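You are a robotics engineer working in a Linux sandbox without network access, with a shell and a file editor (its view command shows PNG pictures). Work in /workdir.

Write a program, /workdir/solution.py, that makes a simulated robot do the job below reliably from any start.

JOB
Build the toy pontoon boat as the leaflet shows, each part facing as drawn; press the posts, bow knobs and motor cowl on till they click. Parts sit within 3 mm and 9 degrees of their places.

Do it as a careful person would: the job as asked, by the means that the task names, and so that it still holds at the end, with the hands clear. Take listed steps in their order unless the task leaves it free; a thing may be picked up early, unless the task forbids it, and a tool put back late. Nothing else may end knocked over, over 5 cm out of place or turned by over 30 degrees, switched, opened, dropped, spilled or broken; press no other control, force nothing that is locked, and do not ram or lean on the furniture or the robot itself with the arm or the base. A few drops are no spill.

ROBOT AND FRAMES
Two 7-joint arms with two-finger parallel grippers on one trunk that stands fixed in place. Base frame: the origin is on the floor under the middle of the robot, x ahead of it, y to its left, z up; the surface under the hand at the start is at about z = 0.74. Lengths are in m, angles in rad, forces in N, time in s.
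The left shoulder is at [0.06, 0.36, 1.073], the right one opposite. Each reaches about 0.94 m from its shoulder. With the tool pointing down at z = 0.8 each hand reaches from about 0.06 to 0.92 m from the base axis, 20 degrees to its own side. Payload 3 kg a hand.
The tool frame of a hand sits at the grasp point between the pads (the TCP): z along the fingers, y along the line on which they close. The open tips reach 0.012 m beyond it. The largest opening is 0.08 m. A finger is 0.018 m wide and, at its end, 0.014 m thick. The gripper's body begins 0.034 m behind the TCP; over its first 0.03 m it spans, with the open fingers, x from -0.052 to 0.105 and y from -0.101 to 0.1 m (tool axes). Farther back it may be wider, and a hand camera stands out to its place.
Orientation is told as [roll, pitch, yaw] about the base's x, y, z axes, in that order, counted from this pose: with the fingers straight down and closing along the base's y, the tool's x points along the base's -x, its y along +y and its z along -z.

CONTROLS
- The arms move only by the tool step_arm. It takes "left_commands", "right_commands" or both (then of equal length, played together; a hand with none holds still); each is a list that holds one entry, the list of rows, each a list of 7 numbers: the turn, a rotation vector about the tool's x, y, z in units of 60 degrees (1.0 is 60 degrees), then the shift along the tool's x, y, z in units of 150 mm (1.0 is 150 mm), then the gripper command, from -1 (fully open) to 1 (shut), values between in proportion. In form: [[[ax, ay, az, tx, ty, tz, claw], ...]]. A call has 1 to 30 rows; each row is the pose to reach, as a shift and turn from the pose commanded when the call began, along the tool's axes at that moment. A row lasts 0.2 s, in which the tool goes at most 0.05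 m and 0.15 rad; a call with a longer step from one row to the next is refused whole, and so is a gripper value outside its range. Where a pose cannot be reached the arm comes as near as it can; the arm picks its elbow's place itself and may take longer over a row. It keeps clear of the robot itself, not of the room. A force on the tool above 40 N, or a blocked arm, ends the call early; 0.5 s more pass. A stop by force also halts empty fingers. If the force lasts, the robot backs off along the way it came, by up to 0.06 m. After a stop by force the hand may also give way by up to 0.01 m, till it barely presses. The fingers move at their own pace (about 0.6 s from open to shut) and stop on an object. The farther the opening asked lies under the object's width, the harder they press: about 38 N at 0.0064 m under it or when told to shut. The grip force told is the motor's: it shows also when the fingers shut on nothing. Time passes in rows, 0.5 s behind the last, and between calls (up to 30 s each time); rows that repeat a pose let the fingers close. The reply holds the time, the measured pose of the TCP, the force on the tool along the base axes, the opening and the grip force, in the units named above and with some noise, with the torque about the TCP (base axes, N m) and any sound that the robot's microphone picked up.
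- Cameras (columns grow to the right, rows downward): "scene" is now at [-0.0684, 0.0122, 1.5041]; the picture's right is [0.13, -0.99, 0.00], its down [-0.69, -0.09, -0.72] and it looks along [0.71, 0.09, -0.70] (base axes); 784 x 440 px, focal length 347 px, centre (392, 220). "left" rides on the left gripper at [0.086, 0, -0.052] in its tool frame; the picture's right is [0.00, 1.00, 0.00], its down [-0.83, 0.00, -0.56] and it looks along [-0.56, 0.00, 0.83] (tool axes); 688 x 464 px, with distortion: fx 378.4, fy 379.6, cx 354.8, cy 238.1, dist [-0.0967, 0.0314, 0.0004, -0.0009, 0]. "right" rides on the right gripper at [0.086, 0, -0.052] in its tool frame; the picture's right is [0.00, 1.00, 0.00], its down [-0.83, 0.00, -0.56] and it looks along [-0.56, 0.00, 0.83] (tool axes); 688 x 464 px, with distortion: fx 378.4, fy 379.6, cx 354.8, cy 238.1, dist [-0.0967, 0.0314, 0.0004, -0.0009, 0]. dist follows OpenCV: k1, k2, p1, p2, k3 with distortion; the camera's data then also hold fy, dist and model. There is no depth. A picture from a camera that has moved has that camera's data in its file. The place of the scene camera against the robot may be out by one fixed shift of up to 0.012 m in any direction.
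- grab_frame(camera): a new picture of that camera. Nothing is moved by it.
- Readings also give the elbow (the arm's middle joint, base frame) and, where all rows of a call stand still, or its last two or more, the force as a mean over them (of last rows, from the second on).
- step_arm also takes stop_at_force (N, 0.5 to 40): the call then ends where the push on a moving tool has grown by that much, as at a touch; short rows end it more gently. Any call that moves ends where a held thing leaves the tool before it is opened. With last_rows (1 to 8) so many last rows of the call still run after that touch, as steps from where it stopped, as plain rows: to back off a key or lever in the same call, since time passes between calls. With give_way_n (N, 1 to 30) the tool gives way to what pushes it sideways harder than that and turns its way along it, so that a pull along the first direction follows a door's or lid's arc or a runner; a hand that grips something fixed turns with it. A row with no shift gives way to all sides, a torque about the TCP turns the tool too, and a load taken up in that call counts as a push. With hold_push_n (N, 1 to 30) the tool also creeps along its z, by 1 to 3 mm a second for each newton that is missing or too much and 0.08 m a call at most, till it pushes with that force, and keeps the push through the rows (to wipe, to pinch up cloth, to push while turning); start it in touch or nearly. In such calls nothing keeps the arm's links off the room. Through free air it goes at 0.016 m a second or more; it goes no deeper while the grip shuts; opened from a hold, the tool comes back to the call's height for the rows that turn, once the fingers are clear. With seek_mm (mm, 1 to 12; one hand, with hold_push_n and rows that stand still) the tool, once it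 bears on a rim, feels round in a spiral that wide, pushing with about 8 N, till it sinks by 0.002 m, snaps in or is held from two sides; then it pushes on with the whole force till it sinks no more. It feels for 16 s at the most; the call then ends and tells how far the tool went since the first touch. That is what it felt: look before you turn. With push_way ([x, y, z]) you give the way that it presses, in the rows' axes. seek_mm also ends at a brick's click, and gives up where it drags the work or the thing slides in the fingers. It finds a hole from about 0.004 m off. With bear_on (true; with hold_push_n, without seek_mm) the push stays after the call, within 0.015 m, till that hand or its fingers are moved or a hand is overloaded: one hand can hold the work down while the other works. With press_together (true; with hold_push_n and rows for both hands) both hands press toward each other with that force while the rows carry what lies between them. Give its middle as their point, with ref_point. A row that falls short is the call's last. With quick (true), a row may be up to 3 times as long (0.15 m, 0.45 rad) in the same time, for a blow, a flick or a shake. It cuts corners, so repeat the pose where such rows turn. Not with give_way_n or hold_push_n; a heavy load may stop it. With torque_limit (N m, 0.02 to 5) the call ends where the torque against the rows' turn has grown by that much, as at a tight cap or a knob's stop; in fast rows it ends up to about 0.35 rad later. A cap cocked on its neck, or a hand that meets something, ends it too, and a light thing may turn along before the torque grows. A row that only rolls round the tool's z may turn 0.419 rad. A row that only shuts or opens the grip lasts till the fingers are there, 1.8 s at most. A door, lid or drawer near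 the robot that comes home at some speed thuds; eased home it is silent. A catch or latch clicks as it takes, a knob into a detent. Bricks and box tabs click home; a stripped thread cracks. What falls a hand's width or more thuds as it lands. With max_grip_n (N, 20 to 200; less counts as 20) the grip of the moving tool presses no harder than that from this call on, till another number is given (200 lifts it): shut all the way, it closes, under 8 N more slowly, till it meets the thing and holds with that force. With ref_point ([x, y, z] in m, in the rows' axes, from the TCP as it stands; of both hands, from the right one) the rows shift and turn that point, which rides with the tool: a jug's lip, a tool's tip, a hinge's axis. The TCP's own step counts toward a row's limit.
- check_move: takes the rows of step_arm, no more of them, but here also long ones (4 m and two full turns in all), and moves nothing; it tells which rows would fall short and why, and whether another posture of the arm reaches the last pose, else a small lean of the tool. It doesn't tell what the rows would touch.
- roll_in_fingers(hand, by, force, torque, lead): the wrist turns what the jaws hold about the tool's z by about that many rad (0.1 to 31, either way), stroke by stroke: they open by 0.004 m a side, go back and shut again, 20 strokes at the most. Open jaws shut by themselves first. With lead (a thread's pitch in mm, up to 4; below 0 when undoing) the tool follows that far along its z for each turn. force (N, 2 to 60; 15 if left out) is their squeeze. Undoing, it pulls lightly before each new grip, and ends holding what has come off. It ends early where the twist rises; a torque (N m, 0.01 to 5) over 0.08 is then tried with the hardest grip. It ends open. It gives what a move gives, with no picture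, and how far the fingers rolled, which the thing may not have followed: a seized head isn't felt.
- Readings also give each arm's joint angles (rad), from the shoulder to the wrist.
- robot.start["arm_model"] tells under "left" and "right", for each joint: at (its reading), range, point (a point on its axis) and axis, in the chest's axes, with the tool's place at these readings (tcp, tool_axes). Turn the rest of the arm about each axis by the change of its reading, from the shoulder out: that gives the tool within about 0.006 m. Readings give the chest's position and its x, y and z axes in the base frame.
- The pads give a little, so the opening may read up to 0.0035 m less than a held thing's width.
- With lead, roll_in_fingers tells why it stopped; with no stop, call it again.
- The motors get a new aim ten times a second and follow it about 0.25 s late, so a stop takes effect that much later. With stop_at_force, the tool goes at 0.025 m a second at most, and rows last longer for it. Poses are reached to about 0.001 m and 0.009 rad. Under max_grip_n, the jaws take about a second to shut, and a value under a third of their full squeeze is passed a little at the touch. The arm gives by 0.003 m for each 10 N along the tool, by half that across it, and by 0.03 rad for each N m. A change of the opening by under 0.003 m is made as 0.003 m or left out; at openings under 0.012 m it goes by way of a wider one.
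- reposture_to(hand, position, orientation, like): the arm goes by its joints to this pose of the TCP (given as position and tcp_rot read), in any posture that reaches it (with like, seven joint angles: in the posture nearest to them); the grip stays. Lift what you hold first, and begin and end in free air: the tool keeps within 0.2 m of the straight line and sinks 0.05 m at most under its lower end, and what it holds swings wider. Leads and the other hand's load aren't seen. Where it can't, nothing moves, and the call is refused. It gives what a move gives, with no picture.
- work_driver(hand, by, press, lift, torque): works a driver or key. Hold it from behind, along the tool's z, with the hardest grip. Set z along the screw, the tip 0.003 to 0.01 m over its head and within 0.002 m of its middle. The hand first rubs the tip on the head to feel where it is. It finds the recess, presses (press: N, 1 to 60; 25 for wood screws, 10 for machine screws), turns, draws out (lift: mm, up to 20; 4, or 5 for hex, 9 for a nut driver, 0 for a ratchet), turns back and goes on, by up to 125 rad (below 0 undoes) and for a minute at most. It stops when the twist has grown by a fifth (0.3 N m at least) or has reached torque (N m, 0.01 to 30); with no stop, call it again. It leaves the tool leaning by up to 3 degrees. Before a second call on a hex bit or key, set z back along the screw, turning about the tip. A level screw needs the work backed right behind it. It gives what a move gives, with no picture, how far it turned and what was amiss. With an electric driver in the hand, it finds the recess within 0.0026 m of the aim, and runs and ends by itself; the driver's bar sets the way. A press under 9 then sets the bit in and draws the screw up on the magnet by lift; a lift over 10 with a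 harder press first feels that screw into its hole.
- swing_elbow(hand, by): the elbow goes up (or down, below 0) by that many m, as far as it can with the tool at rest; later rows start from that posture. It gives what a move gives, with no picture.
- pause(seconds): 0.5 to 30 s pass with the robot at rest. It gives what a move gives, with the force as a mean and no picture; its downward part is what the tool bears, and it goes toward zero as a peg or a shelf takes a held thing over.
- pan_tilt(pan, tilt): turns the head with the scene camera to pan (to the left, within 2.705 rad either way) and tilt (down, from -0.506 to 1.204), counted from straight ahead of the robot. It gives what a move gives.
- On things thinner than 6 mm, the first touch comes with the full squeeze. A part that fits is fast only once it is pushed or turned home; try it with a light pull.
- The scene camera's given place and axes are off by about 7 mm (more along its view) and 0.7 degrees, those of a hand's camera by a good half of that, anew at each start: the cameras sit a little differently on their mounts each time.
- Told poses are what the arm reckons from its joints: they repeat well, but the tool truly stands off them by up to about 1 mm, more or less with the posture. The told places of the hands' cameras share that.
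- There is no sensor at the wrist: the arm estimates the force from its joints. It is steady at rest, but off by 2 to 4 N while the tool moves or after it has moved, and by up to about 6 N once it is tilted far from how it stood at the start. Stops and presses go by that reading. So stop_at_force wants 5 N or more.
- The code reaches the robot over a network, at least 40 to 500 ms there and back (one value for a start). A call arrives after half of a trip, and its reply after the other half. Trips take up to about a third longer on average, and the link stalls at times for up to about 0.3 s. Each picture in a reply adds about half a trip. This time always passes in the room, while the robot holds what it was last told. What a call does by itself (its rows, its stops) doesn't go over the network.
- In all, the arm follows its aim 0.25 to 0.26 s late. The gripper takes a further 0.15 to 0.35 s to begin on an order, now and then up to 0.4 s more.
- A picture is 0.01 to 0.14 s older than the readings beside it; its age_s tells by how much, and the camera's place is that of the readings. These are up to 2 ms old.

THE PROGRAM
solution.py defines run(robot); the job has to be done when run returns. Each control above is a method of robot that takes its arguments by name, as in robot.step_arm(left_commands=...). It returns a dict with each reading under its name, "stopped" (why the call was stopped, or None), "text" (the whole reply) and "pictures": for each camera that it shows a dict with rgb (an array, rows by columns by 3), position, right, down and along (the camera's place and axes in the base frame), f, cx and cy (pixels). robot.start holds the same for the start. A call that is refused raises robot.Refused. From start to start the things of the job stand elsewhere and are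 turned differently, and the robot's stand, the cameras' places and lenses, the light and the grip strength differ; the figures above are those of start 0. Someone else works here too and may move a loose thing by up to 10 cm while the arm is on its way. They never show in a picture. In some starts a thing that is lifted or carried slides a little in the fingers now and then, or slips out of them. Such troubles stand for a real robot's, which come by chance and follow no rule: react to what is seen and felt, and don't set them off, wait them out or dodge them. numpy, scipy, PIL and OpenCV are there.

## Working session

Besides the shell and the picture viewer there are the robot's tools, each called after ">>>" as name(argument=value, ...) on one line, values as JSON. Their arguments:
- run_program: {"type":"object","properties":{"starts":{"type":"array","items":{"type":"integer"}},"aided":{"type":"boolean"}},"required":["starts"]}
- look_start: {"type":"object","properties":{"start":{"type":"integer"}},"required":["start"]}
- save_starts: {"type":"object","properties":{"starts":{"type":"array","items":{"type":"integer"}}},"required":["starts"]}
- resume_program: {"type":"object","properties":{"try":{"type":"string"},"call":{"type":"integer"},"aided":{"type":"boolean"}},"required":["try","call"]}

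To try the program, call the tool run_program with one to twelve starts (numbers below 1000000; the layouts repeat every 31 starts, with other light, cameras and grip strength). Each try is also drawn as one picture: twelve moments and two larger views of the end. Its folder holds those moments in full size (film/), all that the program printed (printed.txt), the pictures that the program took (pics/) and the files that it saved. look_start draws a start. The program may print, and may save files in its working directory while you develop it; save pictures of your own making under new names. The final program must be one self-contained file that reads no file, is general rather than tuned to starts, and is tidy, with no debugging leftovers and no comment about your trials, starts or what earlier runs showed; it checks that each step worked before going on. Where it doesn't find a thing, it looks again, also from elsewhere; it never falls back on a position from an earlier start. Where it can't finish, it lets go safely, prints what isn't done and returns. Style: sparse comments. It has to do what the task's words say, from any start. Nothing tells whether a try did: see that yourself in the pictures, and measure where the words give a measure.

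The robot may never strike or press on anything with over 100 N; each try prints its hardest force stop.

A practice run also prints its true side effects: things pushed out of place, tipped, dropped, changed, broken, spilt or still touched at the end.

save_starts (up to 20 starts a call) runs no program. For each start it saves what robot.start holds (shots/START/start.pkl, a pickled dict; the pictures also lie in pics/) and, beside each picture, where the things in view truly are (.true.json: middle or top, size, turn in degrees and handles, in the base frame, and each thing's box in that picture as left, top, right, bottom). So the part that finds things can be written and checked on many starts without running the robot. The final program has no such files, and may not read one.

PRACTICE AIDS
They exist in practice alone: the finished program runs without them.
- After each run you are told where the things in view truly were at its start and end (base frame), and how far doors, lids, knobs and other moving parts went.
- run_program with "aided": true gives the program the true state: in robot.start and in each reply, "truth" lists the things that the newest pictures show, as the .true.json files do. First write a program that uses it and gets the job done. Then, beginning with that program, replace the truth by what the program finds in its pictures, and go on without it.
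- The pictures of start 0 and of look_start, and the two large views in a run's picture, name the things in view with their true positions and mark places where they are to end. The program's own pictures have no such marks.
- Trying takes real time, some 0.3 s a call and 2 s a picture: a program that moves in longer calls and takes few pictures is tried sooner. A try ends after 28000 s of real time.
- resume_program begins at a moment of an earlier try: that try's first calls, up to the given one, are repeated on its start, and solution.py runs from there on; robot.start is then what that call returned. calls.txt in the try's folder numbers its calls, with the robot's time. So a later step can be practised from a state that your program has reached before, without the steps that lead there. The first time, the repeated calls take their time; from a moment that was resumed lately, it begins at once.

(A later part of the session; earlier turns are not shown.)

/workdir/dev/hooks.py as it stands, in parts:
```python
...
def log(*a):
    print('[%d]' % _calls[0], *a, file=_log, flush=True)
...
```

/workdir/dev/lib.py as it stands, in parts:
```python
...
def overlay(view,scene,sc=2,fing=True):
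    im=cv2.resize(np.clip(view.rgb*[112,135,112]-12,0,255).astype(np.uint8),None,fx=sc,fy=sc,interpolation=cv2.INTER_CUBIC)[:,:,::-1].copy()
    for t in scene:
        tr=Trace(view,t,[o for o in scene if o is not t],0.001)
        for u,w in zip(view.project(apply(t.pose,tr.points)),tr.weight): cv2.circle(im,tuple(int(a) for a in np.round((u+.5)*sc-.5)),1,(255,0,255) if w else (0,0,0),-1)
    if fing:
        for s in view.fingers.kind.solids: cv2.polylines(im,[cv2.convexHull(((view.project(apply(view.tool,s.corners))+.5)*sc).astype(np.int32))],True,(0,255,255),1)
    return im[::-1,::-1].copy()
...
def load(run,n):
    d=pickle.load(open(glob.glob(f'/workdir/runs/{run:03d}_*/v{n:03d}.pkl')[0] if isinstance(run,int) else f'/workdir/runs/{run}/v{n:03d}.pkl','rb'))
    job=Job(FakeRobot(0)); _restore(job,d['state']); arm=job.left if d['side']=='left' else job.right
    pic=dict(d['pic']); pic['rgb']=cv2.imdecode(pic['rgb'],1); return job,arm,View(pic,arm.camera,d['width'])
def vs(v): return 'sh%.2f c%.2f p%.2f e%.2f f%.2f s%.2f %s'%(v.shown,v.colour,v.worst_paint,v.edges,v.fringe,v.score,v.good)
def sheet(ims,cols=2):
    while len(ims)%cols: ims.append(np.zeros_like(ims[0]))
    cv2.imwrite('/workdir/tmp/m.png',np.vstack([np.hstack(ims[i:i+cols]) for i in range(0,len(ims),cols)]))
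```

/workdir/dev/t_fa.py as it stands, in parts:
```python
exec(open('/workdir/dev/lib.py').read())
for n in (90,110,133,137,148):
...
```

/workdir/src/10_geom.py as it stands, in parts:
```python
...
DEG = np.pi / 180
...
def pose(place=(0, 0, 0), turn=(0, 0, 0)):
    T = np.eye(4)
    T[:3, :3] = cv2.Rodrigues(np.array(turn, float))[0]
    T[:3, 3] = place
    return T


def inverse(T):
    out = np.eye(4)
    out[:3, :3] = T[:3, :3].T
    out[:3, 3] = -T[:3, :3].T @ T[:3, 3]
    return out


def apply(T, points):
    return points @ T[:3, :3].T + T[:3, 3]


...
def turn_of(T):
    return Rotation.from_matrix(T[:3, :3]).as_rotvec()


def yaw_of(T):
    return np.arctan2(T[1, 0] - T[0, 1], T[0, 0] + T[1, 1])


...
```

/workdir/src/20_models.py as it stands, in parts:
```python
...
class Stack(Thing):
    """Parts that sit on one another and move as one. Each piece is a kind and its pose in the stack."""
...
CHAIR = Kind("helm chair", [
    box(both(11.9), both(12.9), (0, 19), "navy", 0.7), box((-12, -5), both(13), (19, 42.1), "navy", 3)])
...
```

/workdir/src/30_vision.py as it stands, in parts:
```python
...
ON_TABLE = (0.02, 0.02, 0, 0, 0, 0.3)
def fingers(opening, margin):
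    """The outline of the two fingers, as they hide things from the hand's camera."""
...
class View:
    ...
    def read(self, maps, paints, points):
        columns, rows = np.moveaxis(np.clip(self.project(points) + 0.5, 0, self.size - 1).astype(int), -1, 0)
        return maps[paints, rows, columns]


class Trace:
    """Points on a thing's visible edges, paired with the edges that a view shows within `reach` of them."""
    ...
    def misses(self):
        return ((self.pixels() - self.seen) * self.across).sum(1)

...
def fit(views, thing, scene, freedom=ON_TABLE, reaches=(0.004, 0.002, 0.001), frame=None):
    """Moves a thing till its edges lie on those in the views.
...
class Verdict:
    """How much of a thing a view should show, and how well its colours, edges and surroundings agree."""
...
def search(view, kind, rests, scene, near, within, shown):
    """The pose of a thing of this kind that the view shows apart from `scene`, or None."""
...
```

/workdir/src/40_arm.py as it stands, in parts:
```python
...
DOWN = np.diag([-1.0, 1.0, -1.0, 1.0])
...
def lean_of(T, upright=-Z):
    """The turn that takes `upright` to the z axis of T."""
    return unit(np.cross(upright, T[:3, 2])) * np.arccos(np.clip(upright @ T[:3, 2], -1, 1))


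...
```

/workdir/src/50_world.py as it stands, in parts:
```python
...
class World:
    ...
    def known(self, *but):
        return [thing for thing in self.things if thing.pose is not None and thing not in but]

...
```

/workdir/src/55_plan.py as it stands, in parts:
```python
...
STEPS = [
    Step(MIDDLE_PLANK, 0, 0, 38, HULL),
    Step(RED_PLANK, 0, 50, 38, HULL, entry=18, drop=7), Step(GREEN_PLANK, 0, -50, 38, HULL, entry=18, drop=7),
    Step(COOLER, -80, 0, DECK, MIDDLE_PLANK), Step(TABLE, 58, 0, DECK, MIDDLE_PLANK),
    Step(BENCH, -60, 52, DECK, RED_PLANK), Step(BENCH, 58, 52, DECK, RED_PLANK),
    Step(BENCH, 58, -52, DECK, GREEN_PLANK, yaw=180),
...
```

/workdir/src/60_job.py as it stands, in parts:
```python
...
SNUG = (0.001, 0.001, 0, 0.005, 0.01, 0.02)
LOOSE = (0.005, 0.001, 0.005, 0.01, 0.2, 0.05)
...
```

View /workdir/tmp/m.png

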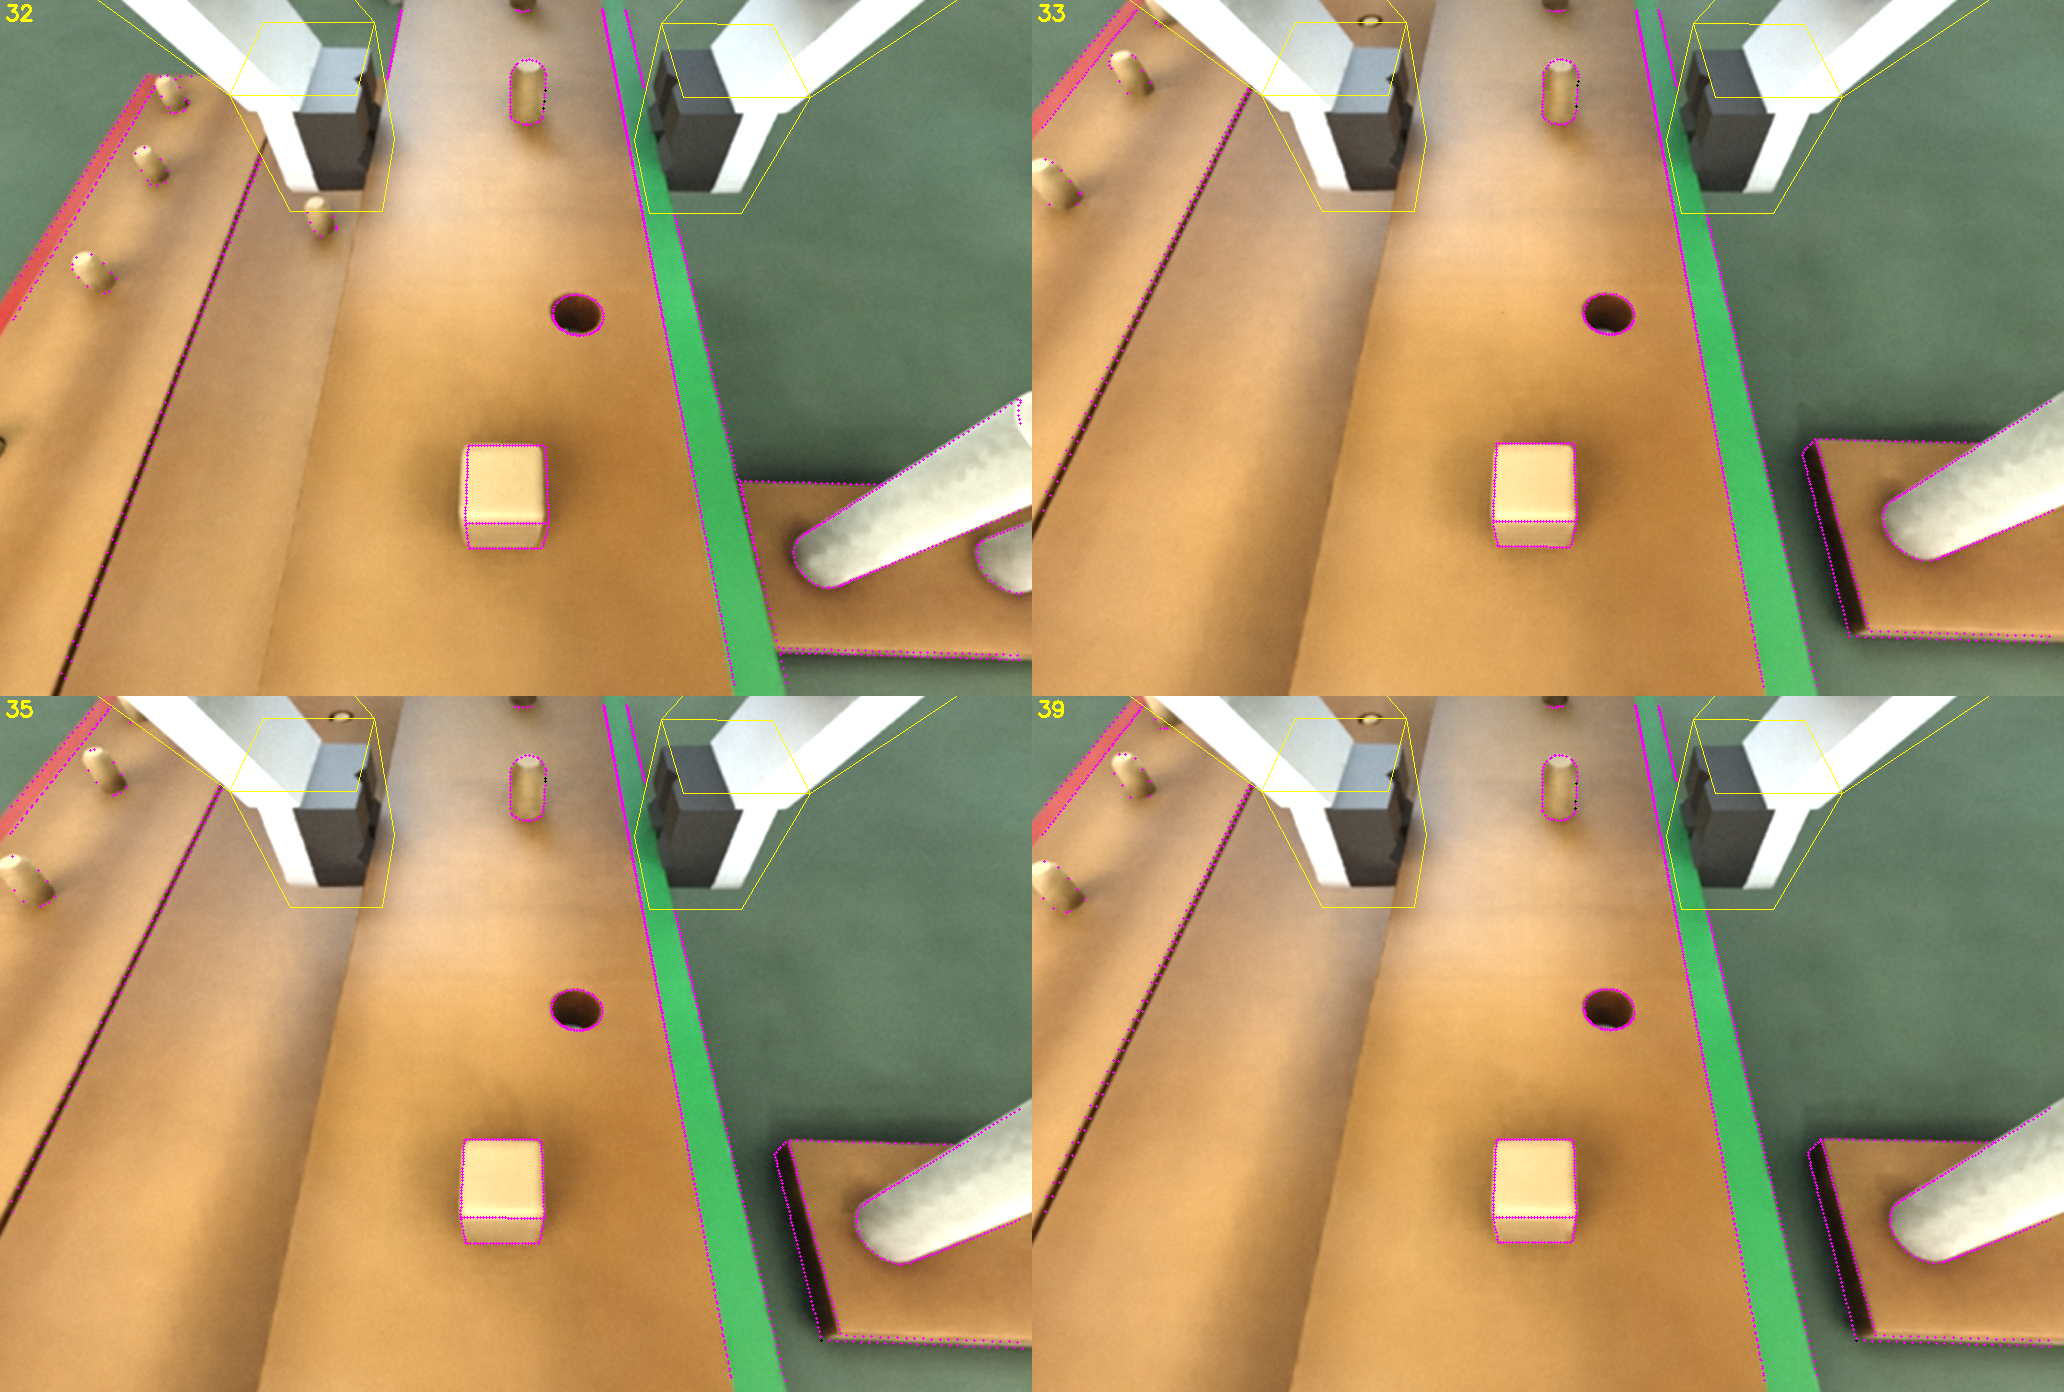

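```bash
cd /workdir && cat > dev/t_tri.py <<'E'
exec(open('/workdir/dev/lib.py').read())
import re
L=open(glob.glob('/workdir/runs/%03d_*/log.txt'%int(sys.argv[1]))[0]).read().split('\n'); run=int(sys.argv[1])
for i,l in enumerate(L):
    if 'picked True' in l:
        vs_=[int(re.search(r'view (\d+)',x).group(1)) for x in L[i-2:i+3] if ' view ' in x][:3]
        if len(vs_)<3: continue
        (j1,a1,v1),(j2,a2,v2),(j3,a3,v3)=[load(run,n) for n in vs_]
        if a3.held is None: continue
        k=j3.world.things.index(a3.held); t=j2.world.things[k]; sc=j2.world.known(t); p0=t.pose
        out=[]
        for v in (v1,v2):
            t.pose=p0; fit([v],t,sc); out.append(t.pose)
        tool=out[1]@a3.grip.pose
        t.pose=p0; fit([v1,v2],t,sc,(.02,.02,.005,0,0,.3)); out.append(t.pose)
        h=a3.held; e=h.pose; fit([v3],h,j3.world.known(h),SNUG,frame=v3.tool); out.append(tool@inverse(v3.tool)@h.pose)
        h.pose=e; fit([v3],h,j3.world.known(h),(.002,.001,.003,.005,.01,.02),frame=v3.tool); out.append(tool@inverse(v3.tool)@h.pose)
        rel=lambda p:(tool[:3,:3].T@(apply(p,t.kind.middle)-apply(out[1],t.kind.middle))*1e3)
        print('%-17s %-5s'%(t.kind.name,a3.side),(p0[:2,3]*1e3).round(),'lean %2.0f'%(np.linalg.norm(lean_of(tool))/DEG),' high x %5.2f | both x %5.2f z %5.2f | hand x %5.2f | hand free x %5.2f z %5.2f'%(rel(out[0])[0],*rel(out[2])[[0,2]],rel(out[3])[0],*rel(out[4])[[0,2]]))
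E
timeout 400 python3 dev/t_tri.py 14
```

```text
canopy            right [646. 255.] lean 30  high x -0.11 | both x -0.26 z  0.46 | hand x -0.01 | hand free x -0.17 z  0.29
hull              left  [821. 168.] lean  0  high x  0.04 | both x -0.07 z  0.21 | hand x -0.17 | hand free x -0.03 z -0.14
middle plank      left  [707. 403.] lean  0  high x  0.69 | both x -0.04 z  0.17 | hand x -0.08 | hand free x -0.21 z  0.28
red edged plank   left  [766. 623.] lean  0  high x -0.22 | both x  0.54 z -0.78 | hand x  0.77 | hand free x  1.17 z -0.33
green edged plank left  [732. 483.] lean  0  high x  0.02 | both x  0.33 z -0.67 | hand x -0.10 | hand free x  0.08 z -0.50
outboard          right [ 781. -279.] lean  0  high x -0.10 | both x -0.22 z  0.26 | hand x -1.24 | hand free x -0.72 z -0.36
cooler            right [ 870. -242.] lean 20  high x -0.06 | both x  0.14 z -0.31 | hand x  0.17 | hand free x  0.41 z -0.23
cooler            left  [536.  56.] lean  0  high x  0.14 | both x  0.58 z -0.77 | hand x  0.66 | hand free x  2.01 z -0.93
toy table         right [ 676. -204.] lean  0  high x  0.18 | both x  0.01 z  0.04 | hand x  0.16 | hand free x -0.11 z  0.24
toy table         left  [541. 106.] lean  0  high x  0.23 | both x  0.48 z -0.60 | hand x -0.20 | hand free x  0.39 z -0.42
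bench             left  [ 653. -118.] lean  0  high x  0.01 | both x  0.35 z -0.81 | hand x  0.05 | hand free x  0.62 z -1.10
bench             right [774. -63.] lean  0  high x -0.36 | both x  0.15 z -0.35 | hand x -0.47 | hand free x -0.41 z -0.14
bench             left  [ 565. -219.] lean  0  high x  0.37 | both x  0.43 z -0.73 | hand x -0.39 | hand free x  0.09 z -0.95
bench             right [ 833. -127.] lean 10  high x -0.33 | both x  0.09 z -0.22 | hand x  0.71 | hand free x  0.63 z  0.07
bench             left  [541.  71.] lean  0  high x -0.11 | both x  0.29 z -0.69 | hand x -0.62 | hand free x -0.20 z -0.80
helm chair        left  [ 720. -124.] lean 10  high x -0.21 | both x -0.07 z  0.04 | hand x -3.03 | hand free x -8.25 z  5.04
helm chair        left  [610. 451.] lean  0  high x -0.01 | both x -0.10 z  0.17 | hand x  0.18 | hand free x  0.36 z -0.20
helm console      right [ 886. -143.] lean 30  high x -0.29 | both x -0.17 z  0.06 | hand x -0.83 | hand free x -1.04 z  0.19
helm console      left  [536.  92.] lean  0  high x -0.09 | both x  0.12 z -0.15 | hand x  1.94 | hand free x  1.15 z  0.71
outboard          right [ 785. -424.] lean  0  high x  0.01 | both x -0.14 z  0.18 | hand x  0.01 | hand free x -0.05 z  0.04
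outboard          left  [541. 105.] lean  0  high x -0.33 | both x  0.17 z -0.29 | hand x -0.39 | hand free x -0.41 z  0.02
outboard          left  [545. 464.] lean  0  high x  0.02 | both x  0.32 z -0.42 | hand x  0.86 | hand free x  0.57 z  0.25
green bow knob    left  [559. -68.] lean  0  high x -0.15 | both x  0.03 z -0.06 | hand x  2.00 | hand free x  0.06 z  1.81
red bow knob      left  [ 575. -128.] lean  0  high x -0.17 | both x  0.16 z -0.27 | hand x -0.25 | hand free x  2.33 z -2.16
motor cowl        right [ 792. -218.] lean  0  high x  0.03 | both x -0.59 z  0.92 | hand x  1.16 | hand free x -0.82 z  2.03
motor cowl        left  [ 642. -125.] lean  0  high x -0.20 | both x -0.02 z -0.06 | hand x  0.21 | hand free x  0.07 z  0.15
motor cowl        left  [545. 459.] lean  0  high x  0.28 | both x  0.40 z -0.43 | hand x  1.91 | hand free x -0.20 z  2.31
motor cowl        left  [545. 462.] lean  0  high x -0.05 | both x  0.11 z -0.16 | hand x  0.06 | hand free x -0.07 z  0.14
post              left  [662. 139.] lean  0  high x  0.36 | both x  0.24 z -0.18 | hand x  0.37 | hand free x  0.30 z  0.06
post              left  [538. 111.] lean  0  high x -0.41 | both x -0.44 z  0.40 | hand x  0.96 | hand free x  0.43 z  0.51
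post              left  [657.  93.] lean  0  high x -0.02 | both x  0.02 z -0.04 | hand x  0.58 | hand free x  0.83 z -0.20
post              left  [652.  47.] lean  0  high x -0.07 | both x -0.13 z  0.14 | hand x -0.79 | hand free x -0.25 z -0.40
post              left  [647.   1.] lean  0  high x -0.15 | both x -0.27 z  0.26 | hand x -0.13 | hand free x  0.01 z -0.12
canopy            right [ 605. -374.] lean  0  high x  0.89 | both x  0.09 z  0.60 | hand x  0.10 | hand free x  0.04 z  0.38
canopy            left  [ 602. -179.] lean  0  high x  0.34 | both x  0.08 z -0.12 | hand x  0.40 | hand free x -0.22 z  3.59
```

```bash
cd /workdir && cat > dev/t_slip.py <<'E'
exec(open('/workdir/dev/lib.py').read())
ims=[]
for n in map(int,sys.argv[2:]):
    job,arm,v=load(int(sys.argv[1]),n); t=arm.held; sc=job.world.known(t); e=t.pose; tried=[]
    for x,z,p in itertools.product((0,-.006,.006),(0,-.005,.006),(0,-.25,.25)):
        t.pose=v.tool@pose((x,0,z),p*Y)@inverse(arm.grip.pose); fit([v],t,sc,LOOSE,frame=v.tool); vd=Verdict(v,t,sc)
        tr=Trace(v,t,sc,.001); m=np.abs(tr.misses())[tr.weight>0]
        d=inverse(v.tool)@t.pose@arm.grip.pose; tried.append((vd.colour+vd.edges,vs(vd),d[:3,3]*1e3,turn_of(d)/DEG,m.mean(),t.pose))
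    tried.sort(key=lambda a:-a[0]); print(n,t.kind.name,'grip',arm.grip.pose[:3,3]*1e3)
    for a in tried[:5]: print('   ',*a[1:5])
    t.pose=e; a=overlay(v,[t],3,False); t.pose=tried[0][-1]; b=overlay(v,[t],3,False); ims+= [a[:650,700:1350],b[:650,700:1350]]
sheet(ims,4)
E
timeout 400 python3 dev/t_slip.py 14 90 119 137 101
```

```text
90 helm chair grip [-3.     0.    18.381]
    sh0.75 c0.93 p0.93 e0.96 f0.28 s2.03 False [-4.301  0.188  0.79 ] [0.009 6.788 0.174] 0.24476914734149371
    sh0.84 c0.93 p0.94 e0.95 f0.07 s1.92 False [-5.386  0.242 -4.181] [ -0.046 -32.016  -0.109] 0.155216163318051
    sh0.79 c0.93 p0.93 e0.95 f0.23 s1.99 False [-3.52   0.147  0.419] [ 0.027 -0.993  0.125] 0.3515174224319814
    sh0.79 c0.93 p0.93 e0.94 f0.25 s1.99 False [-3.993  0.179  0.84 ] [0.055 0.11  0.001] 0.29685699794693626
    sh0.79 c0.93 p0.93 e0.94 f0.24 s1.99 False [-3.339  0.191  0.255] [ 0.025 -0.686 -0.066] 0.2941069454542886
119 green bow knob grip [ 0.  0. 14.]
    sh0.84 c1.00 p1.00 e0.92 f1.00 s2.42 True [-0.637  0.196  1.995] [-0.011  5.665 -0.001] 0.2496821504562757
    sh0.84 c1.00 p1.00 e0.92 f1.00 s2.42 True [-0.59   0.198  1.985] [-0.014  4.232 -0.002] 0.1792345102100299
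    sh0.84 c1.00 p1.00 e0.92 f1.00 s2.42 True [-0.03   0.172  1.818] [0.014 0.493 0.   ] 0.14093925939440516
    sh0.84 c1.00 p1.00 e0.92 f1.00 s2.42 True [1.271 0.2   1.51 ] [ 0.022 -6.21  -0.003] 0.16557265962252543
    sh0.84 c1.00 p1.00 e0.92 f1.00 s2.42 True [0.479 0.184 1.741] [ 0.033 -2.745 -0.004] 0.13976288656135874
137 motor cowl grip [ 0.   0.  14.5]
    sh0.96 c0.79 p0.80 e0.91 f0.71 s2.06 True [-0.152  0.167  2.181] [-0.154  1.584 -0.019] 0.515602812727002
    sh0.96 c0.79 p0.80 e0.91 f0.64 s2.02 True [-0.214  0.191  2.319] [ 0.058  0.154 -0.007] 0.46373255231994204
    sh0.96 c0.79 p0.80 e0.90 f0.61 s2.00 True [-0.226  0.199  2.326] [ 0.061  0.248 -0.   ] 0.4681524467743199
    sh0.96 c0.79 p0.80 e0.90 f0.61 s2.00 True [-0.214  0.191  2.305] [ 0.057  0.316 -0.   ] 0.46986149350913003
    sh0.96 c0.79 p0.80 e0.90 f0.62 s2.00 True [-0.213  0.174  2.302] [0.025 0.496 0.003] 0.46086049736969936Traceback (most recent call last):
  File "/workdir/dev/t_slip.py", line 4, in <module>
    job,arm,v=load(int(sys.argv[1]),n); t=arm.held; sc=job.world.known(t); e=t.pose; tried=[]
                                                                             ^^^^^^
AttributeError: 'NoneType' object has no attribute 'pose'
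```

View /workdir/tmp/m.png

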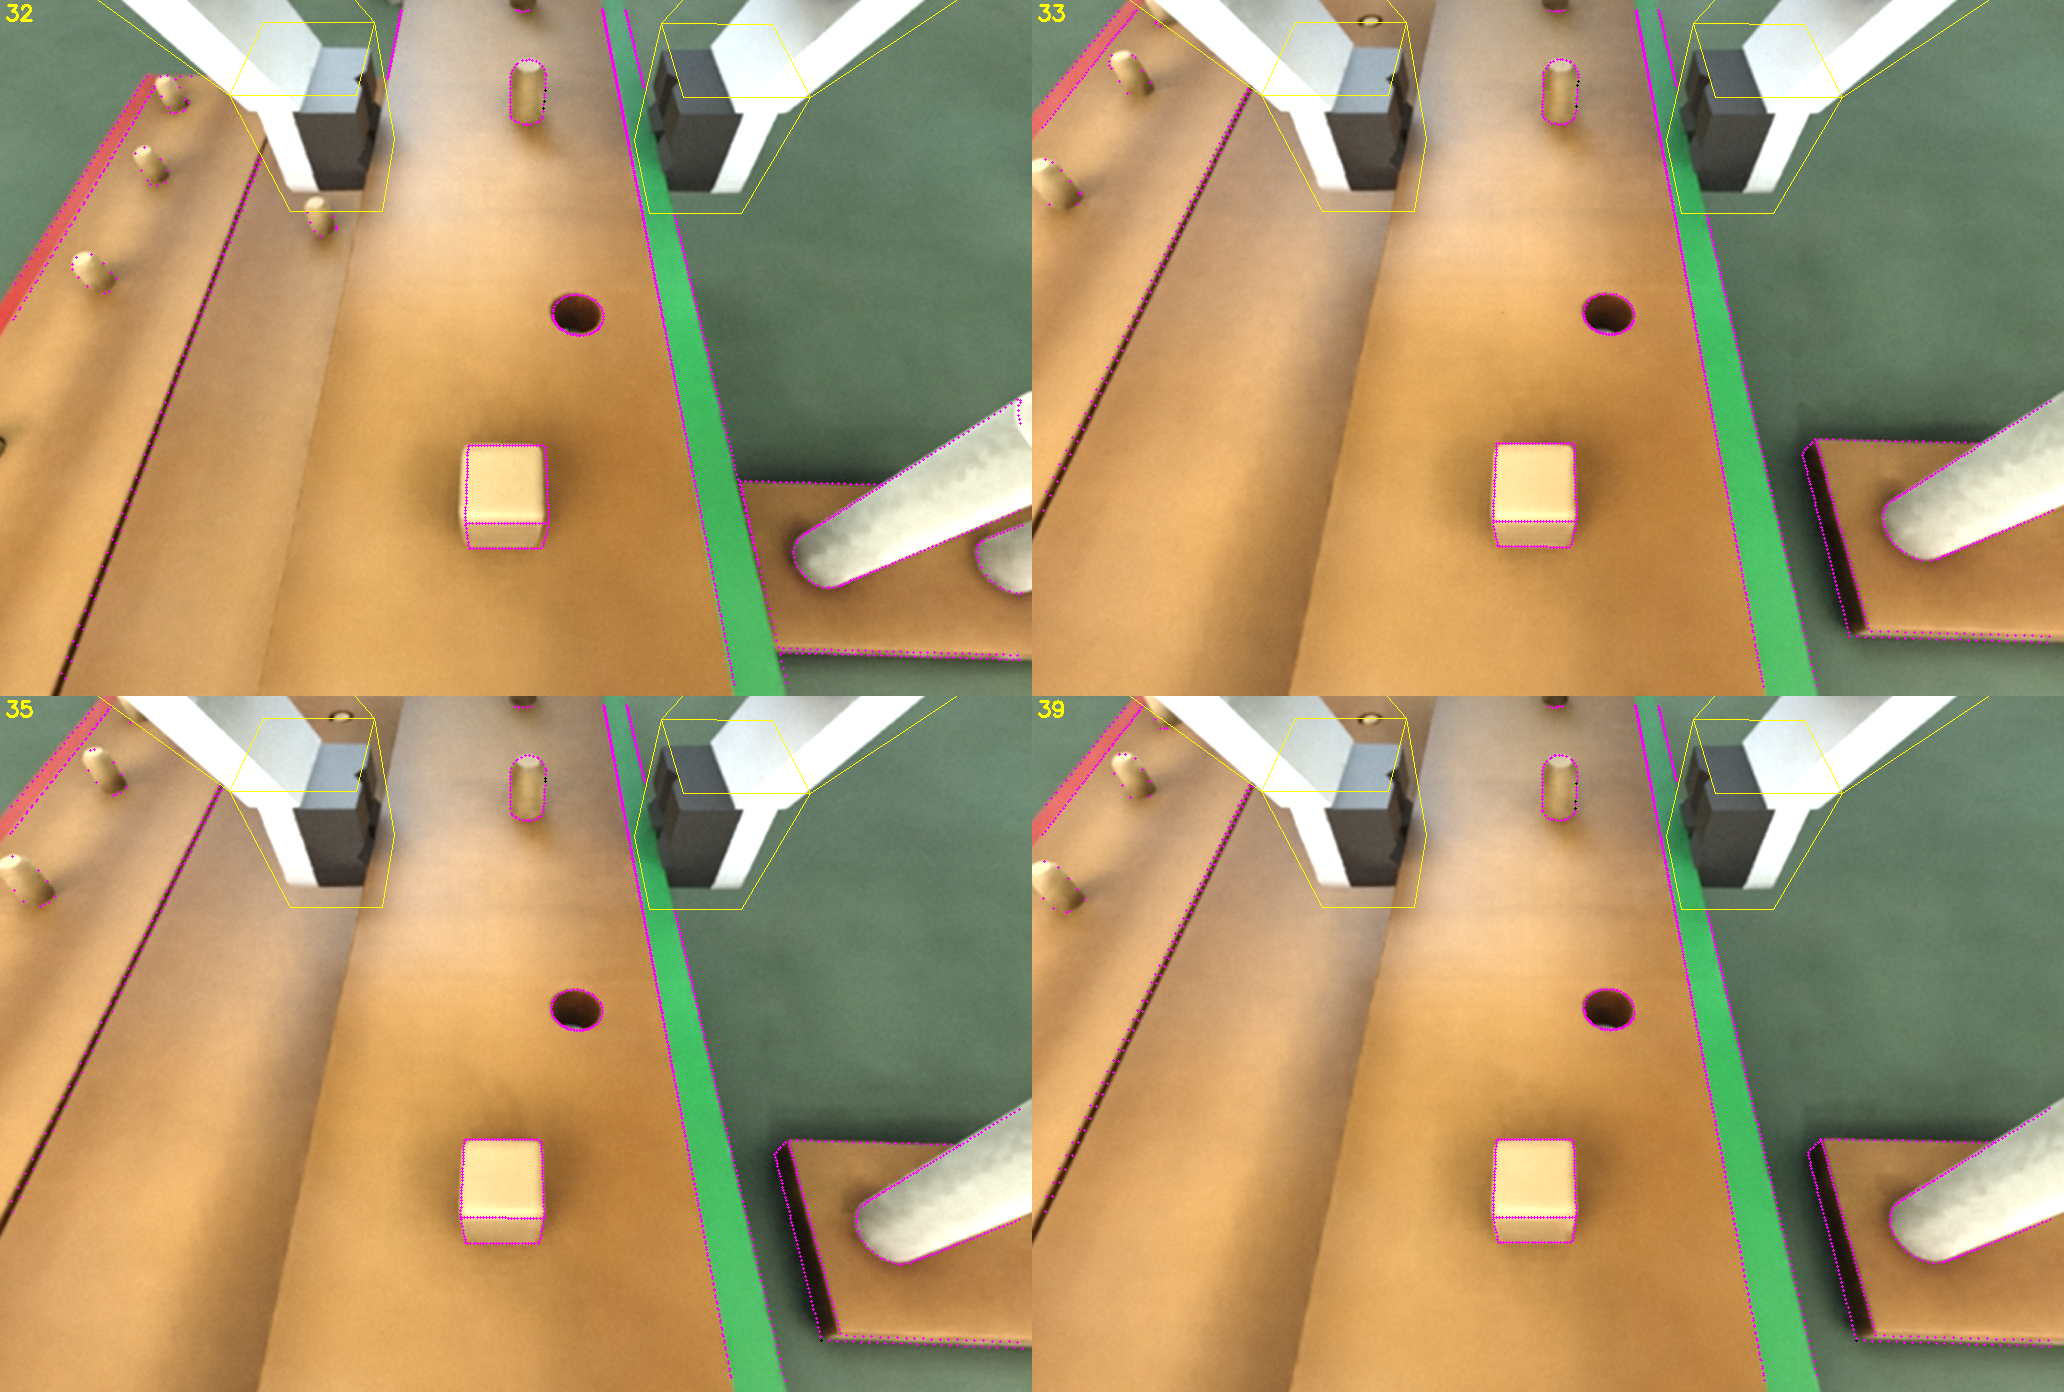

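```bash
cd /workdir && cat > tmp/a.py <<'E'
exec(open('/workdir/dev/lib.py').read())
ims=[]
for n in (89,90,93,94):
    job,arm,v=load(14,n); t=[t for t in job.world.things if t.kind is CHAIR][0]
    print(n,arm.held is t,(inverse(v.tool)@t.pose)[:3,3]*1e3, turn_of(inverse(v.tool)@t.pose@DOWN)/DEG)
    ims.append(overlay(v,[t],2,False)[:560,460:920])
sheet(ims,4)
E
timeout 100 python3 tmp/a.py; sed -n '/STEP 8 /,/STEP 9 /p' runs/014_start0/log.txt | cut -c1-140 | head -30
```

```text
89 False [ 6.671 -0.363 53.051] [-0.143 10.225  0.133]
90 True [ 0.237  0.    18.622] [ 0. 10. -0.]
93 False [-0.317 -7.791 69.898] [-0.204 -0.023 90.105]
94 True [ 0.  -8.5 35. ] [ 0. -0. 90.]
[349] STEP 8 helm chair
[349] pick helm chair left at [ 720. -125.  740.] yaw -60 cost 2.43 lean 10 open 42 grip [-3.    0.   18.38] to [610. 225. 787.] -5
[351] view 88 left [ 718.8 -121.9  848.4] q [ 0.3   1.2   0.62  0.92 -0.59  1.01 -0.23] w 42.2 cpu 76
[354] view 89 left [ 719.4 -121.4  793.4] q [ 0.33  1.3   0.59  0.88 -0.59  0.94 -0.23] w 42.2 cpu 76
[358]    picked True w 25.9 [ 3.   0.9 -2.2]
[360] view 90 left [606.2 224.2 844.6] q [-0.26  0.43  0.46  2.26 -0.57  0.37  0.58] w 25.9 cpu 76
[360] TROUBLE the helm chair has shifted in the fingers
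[362]     step_arm stopped in row 14 (left hand): the force on the tool changed by as muc []
[365] STEP 8 helm chair
[365] HUNT helm chair
[367] view 91 left [609.4 455.3 917.5] q [-0.83  0.3   0.67  2.18 -0.28  0.74  0.02] w 80.0 cpu 79
[367]    hunted True [610. 451. 761.] [0. 0. 1.]
[367] pick helm chair left at [610. 451. 740.] yaw -90 cost 0.30 lean 0 open 23 grip [-8.5  0.  35. ] to [609. 226. 787.] -5
[369] view 92 left [610.4 459.1 864.6] q [-0.8   0.43  0.61  2.17 -0.41  0.65  0.1 ] w 22.7 cpu 80
[372] view 93 left [609.8 458.5 809.9] q [-0.72  0.55  0.52  2.15 -0.5   0.56  0.17] w 22.7 cpu 81
[376]    picked True w 7.0 [ 1.   0.5 -2.4]
[378] view 94 left [600.8 226.7 860.6] q [-0.24  0.4   0.48  2.19 -0.32  0.61  1.94] w 7.0 cpu 83
[378]    in hand moved [ 0.11  0.29 -0.  ] [0.21 0.13 0.3 ] sh0.77 c0.79 p0.80 e0.95 f0.98
[378]    seat [609.23 225.27 786.8 ] -5.13 local [-0.1  -0.07] sh0.61 c0.90 p0.62 e0.85 f0.77
[380] view 95 left [600.9 225.9 833.7] q [-0.18  0.46  0.41  2.18 -0.33  0.57  1.96] w 7.0 cpu 84
[380]    in hand moved [ 0.06 -0.1  -0.  ] [-0.07  0.06 -0.19] sh0.77 c0.79 p0.80 e0.94 f0.99
[380]    seat [608.99 225.32 786.8 ] -5.17 local [-0.02 -0.03] sh0.43 c0.92 p0.78 e0.94 f0.66
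[382]     step_arm stopped in row 16 (left hand): the force on the tool changed by as muc []
[382]    down to 0.4 [ 1.7  0.4 -0.5]
[386] view 96 left [601.4 227.1 892. ] q [-0.12  0.31  0.36  2.19 -0.17  0.67  1.85] w 15.0 cpu 84
[386]    seat [609.38 225.89 786.8 ] -5.17 local [-0.09  0.07] sh0.79 c0.90 p0.64 e0.87 f0.80
[386]    check [ 0.06 -0.19  0.73] [-0.81  0.2   0.4 ] sh1.00 c0.81 p0.81 e0.95 f0.96
[386] STEP 9 helm console
```

View /workdir/tmp/m.png

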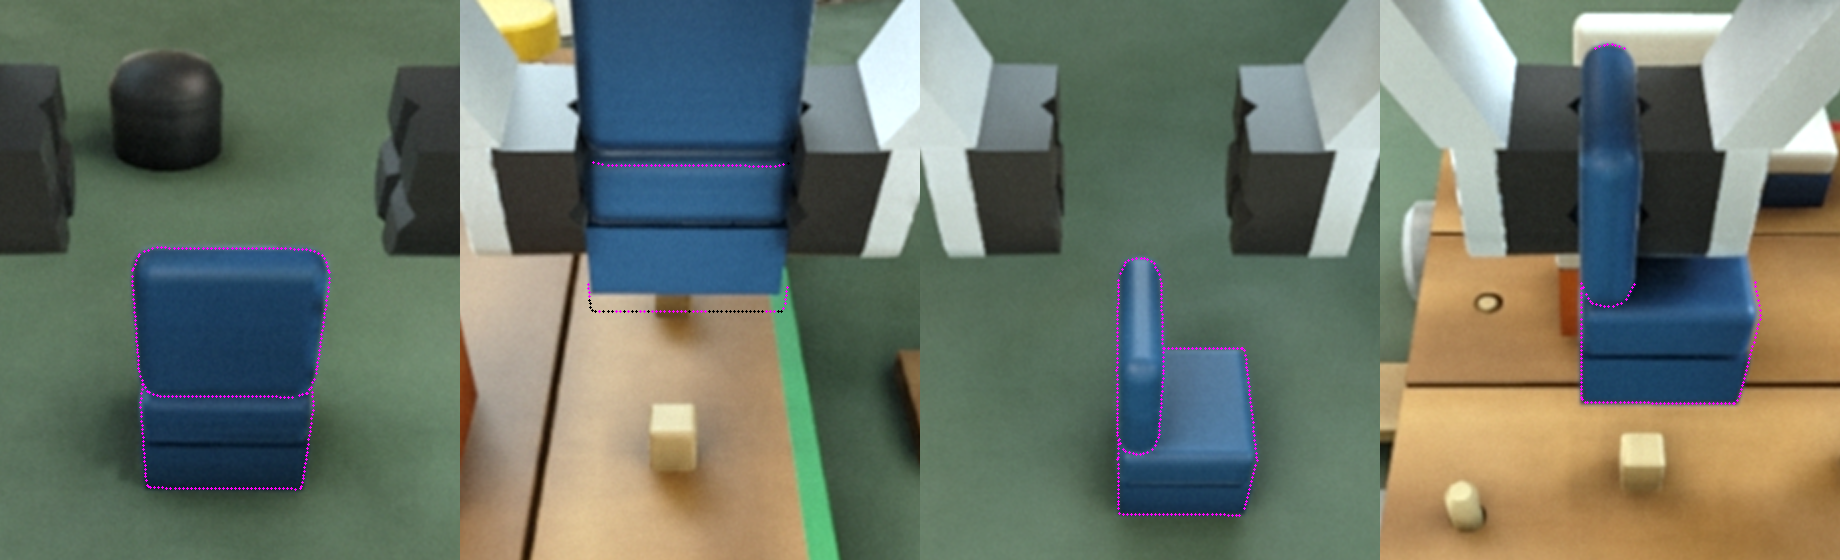

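```bash
cd /workdir && cat > tmp/a.py <<'E'
exec(open('/workdir/dev/lib.py').read())
def lv(n):
    job,arm,v=load(14,n)
    if arm.held:
        s=Stack('hand',[(v.fingers.kind,np.eye(4)),(arm.held.kind,inverse(arm.grip.pose))]); s.pose=v.tool; v.fingers=s
    return job,arm,v
def go(ns,i):
    L=[lv(n) for n in ns]; job,arm,_=L[-1]; w=job.world; b=w.boat; p0=b.pose; out=[]
    for fr in (ON_TABLE,(.02,.02,.001,0,0,.3),(.02,.02,.001,.003,.003,.3)):
        b.pose=p0; fit([l[2] for l in L],b,w.known(b,arm.held),fr); s=b.pose@STEPS[i].seat
        out.append('%s %.2f'%((s[:3,3]*1e3).round(2),yaw_of(s)/DEG))
    print(ns,' | '.join(out))
for ns in ([29],[32],[33],[32,33],[29,32,33],[34,35],[36,37],[38,39],[40,41],[42,43]): go(ns,2)
for ns in ([24],[27],[28],[27,28],[24,27,28]): go(ns,1)
for ns in ([119],[121],[119,121],[116,119,121]): go(ns,11)
for ns in ([125],[126],[125,126],[122,125,126]): go(ns,12)
E
timeout 300 python3 tmp/a.py
```

```text
[29] [686.13 215.76 778.  ] -5.10 | [685.92 216.03 778.39] -5.10 | [685.99 215.94 778.27] -5.03
[32] [687.08 216.05 778.  ] -4.90 | [686.31 215.65 778.53] -4.97 | [686.36 215.65 778.41] -4.95
[33] [687.86 215.8  778.  ] -4.70 | [686.32 215.2  778.81] -4.93 | [686.36 215.32 778.61] -4.97
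[32, 33] [687.63 215.87 778.  ] -4.78 | [686.4  215.42 778.66] -4.95 | [686.45 215.56 778.32] -4.97
[29, 32, 33] [686.54 216.05 778.  ] -5.03 | [686.09 216.04 778.43] -5.17 | [686.17 216.02 778.37] -5.17
[34, 35] [688.4  215.76 778.  ] -4.74 | [686.65 214.91 779.12] -4.96 | [686.6  214.92 779.15] -4.97
[36, 37] [688.22 215.53 778.  ] -4.74 | [686.86 214.93 778.83] -4.93 | [686.94 214.95 778.77] -4.92
[38, 39] [688.79 215.73 778.  ] -4.64 | [687.65 215.19 778.7 ] -4.80 | [687.63 215.32 778.37] -4.84
[40, 41] [688.69 215.6  778.  ] -4.67 | [687.52 215.07 778.73] -4.84 | [687.35 215.13 778.57] -4.90
[42, 43] [688.47 216.49 778.  ] -5.07 | [688.4  216.28 778.09] -5.01 | [688.43 216.04 778.1 ] -4.88
[24] [694.9  315.46 778.  ] -5.03 | [694.8  315.48 778.23] -5.03 | [694.8  315.48 778.23] -5.04
[27] [695.16 315.52 778.  ] -5.14 | [695.25 315.31 777.74] -5.14 | [695.24 315.22 777.48] -5.10
[28] [695.42 315.33 778.  ] -5.24 | [695.48 314.98 777.65] -5.23 | [695.44 314.84 777.21] -5.16
[27, 28] [695.27 315.44 778.  ] -5.19 | [695.34 315.32 777.87] -5.19 | [695.32 315.34 777.82] -5.19
[24, 27, 28] [694.99 315.48 778.  ] -5.08 | [694.96 315.51 778.07] -5.08 | [694.93 315.49 777.98] -5.05
[119] [799.26 198.88 786.8 ] -5.42 | [799.08 198.85 787.19] -5.42 | [799.03 198.87 787.11] -5.42
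[121] [799.35 198.68 786.8 ] -5.32 | [798.65 198.53 787.36] -5.48 | [798.74 198.57 787.18] -5.47
[119, 121] [799.34 198.79 786.8 ] -5.34 | [799.07 198.73 787.23] -5.32 | [799.08 198.76 787.09] -5.31
[116, 119, 121] [799.48 198.9  786.8 ] -5.15 | [799.22 198.85 787.23] -5.18 | [799.21 198.85 787.18] -5.18
[125] [810.1  314.19 786.8 ] -5.15 | [810.23 314.15 786.58] -5.18 | [810.2  314.17 786.69] -5.17
[126] [810.22 314.06 786.8 ] -5.06 | [810.4  313.95 786.64] -5.15 | [810.33 314.05 786.72] -5.07
[125, 126] [810.07 314.14 786.8 ] -5.04 | [810.26 314.08 786.6 ] -5.09 | [810.17 314.16 786.83] -5.08
[122, 125, 126] [810.15 314.17 786.8 ] -5.09 | [810.2  314.15 786.71] -5.10 | [810.2 314.2 786.8] -5.07
```

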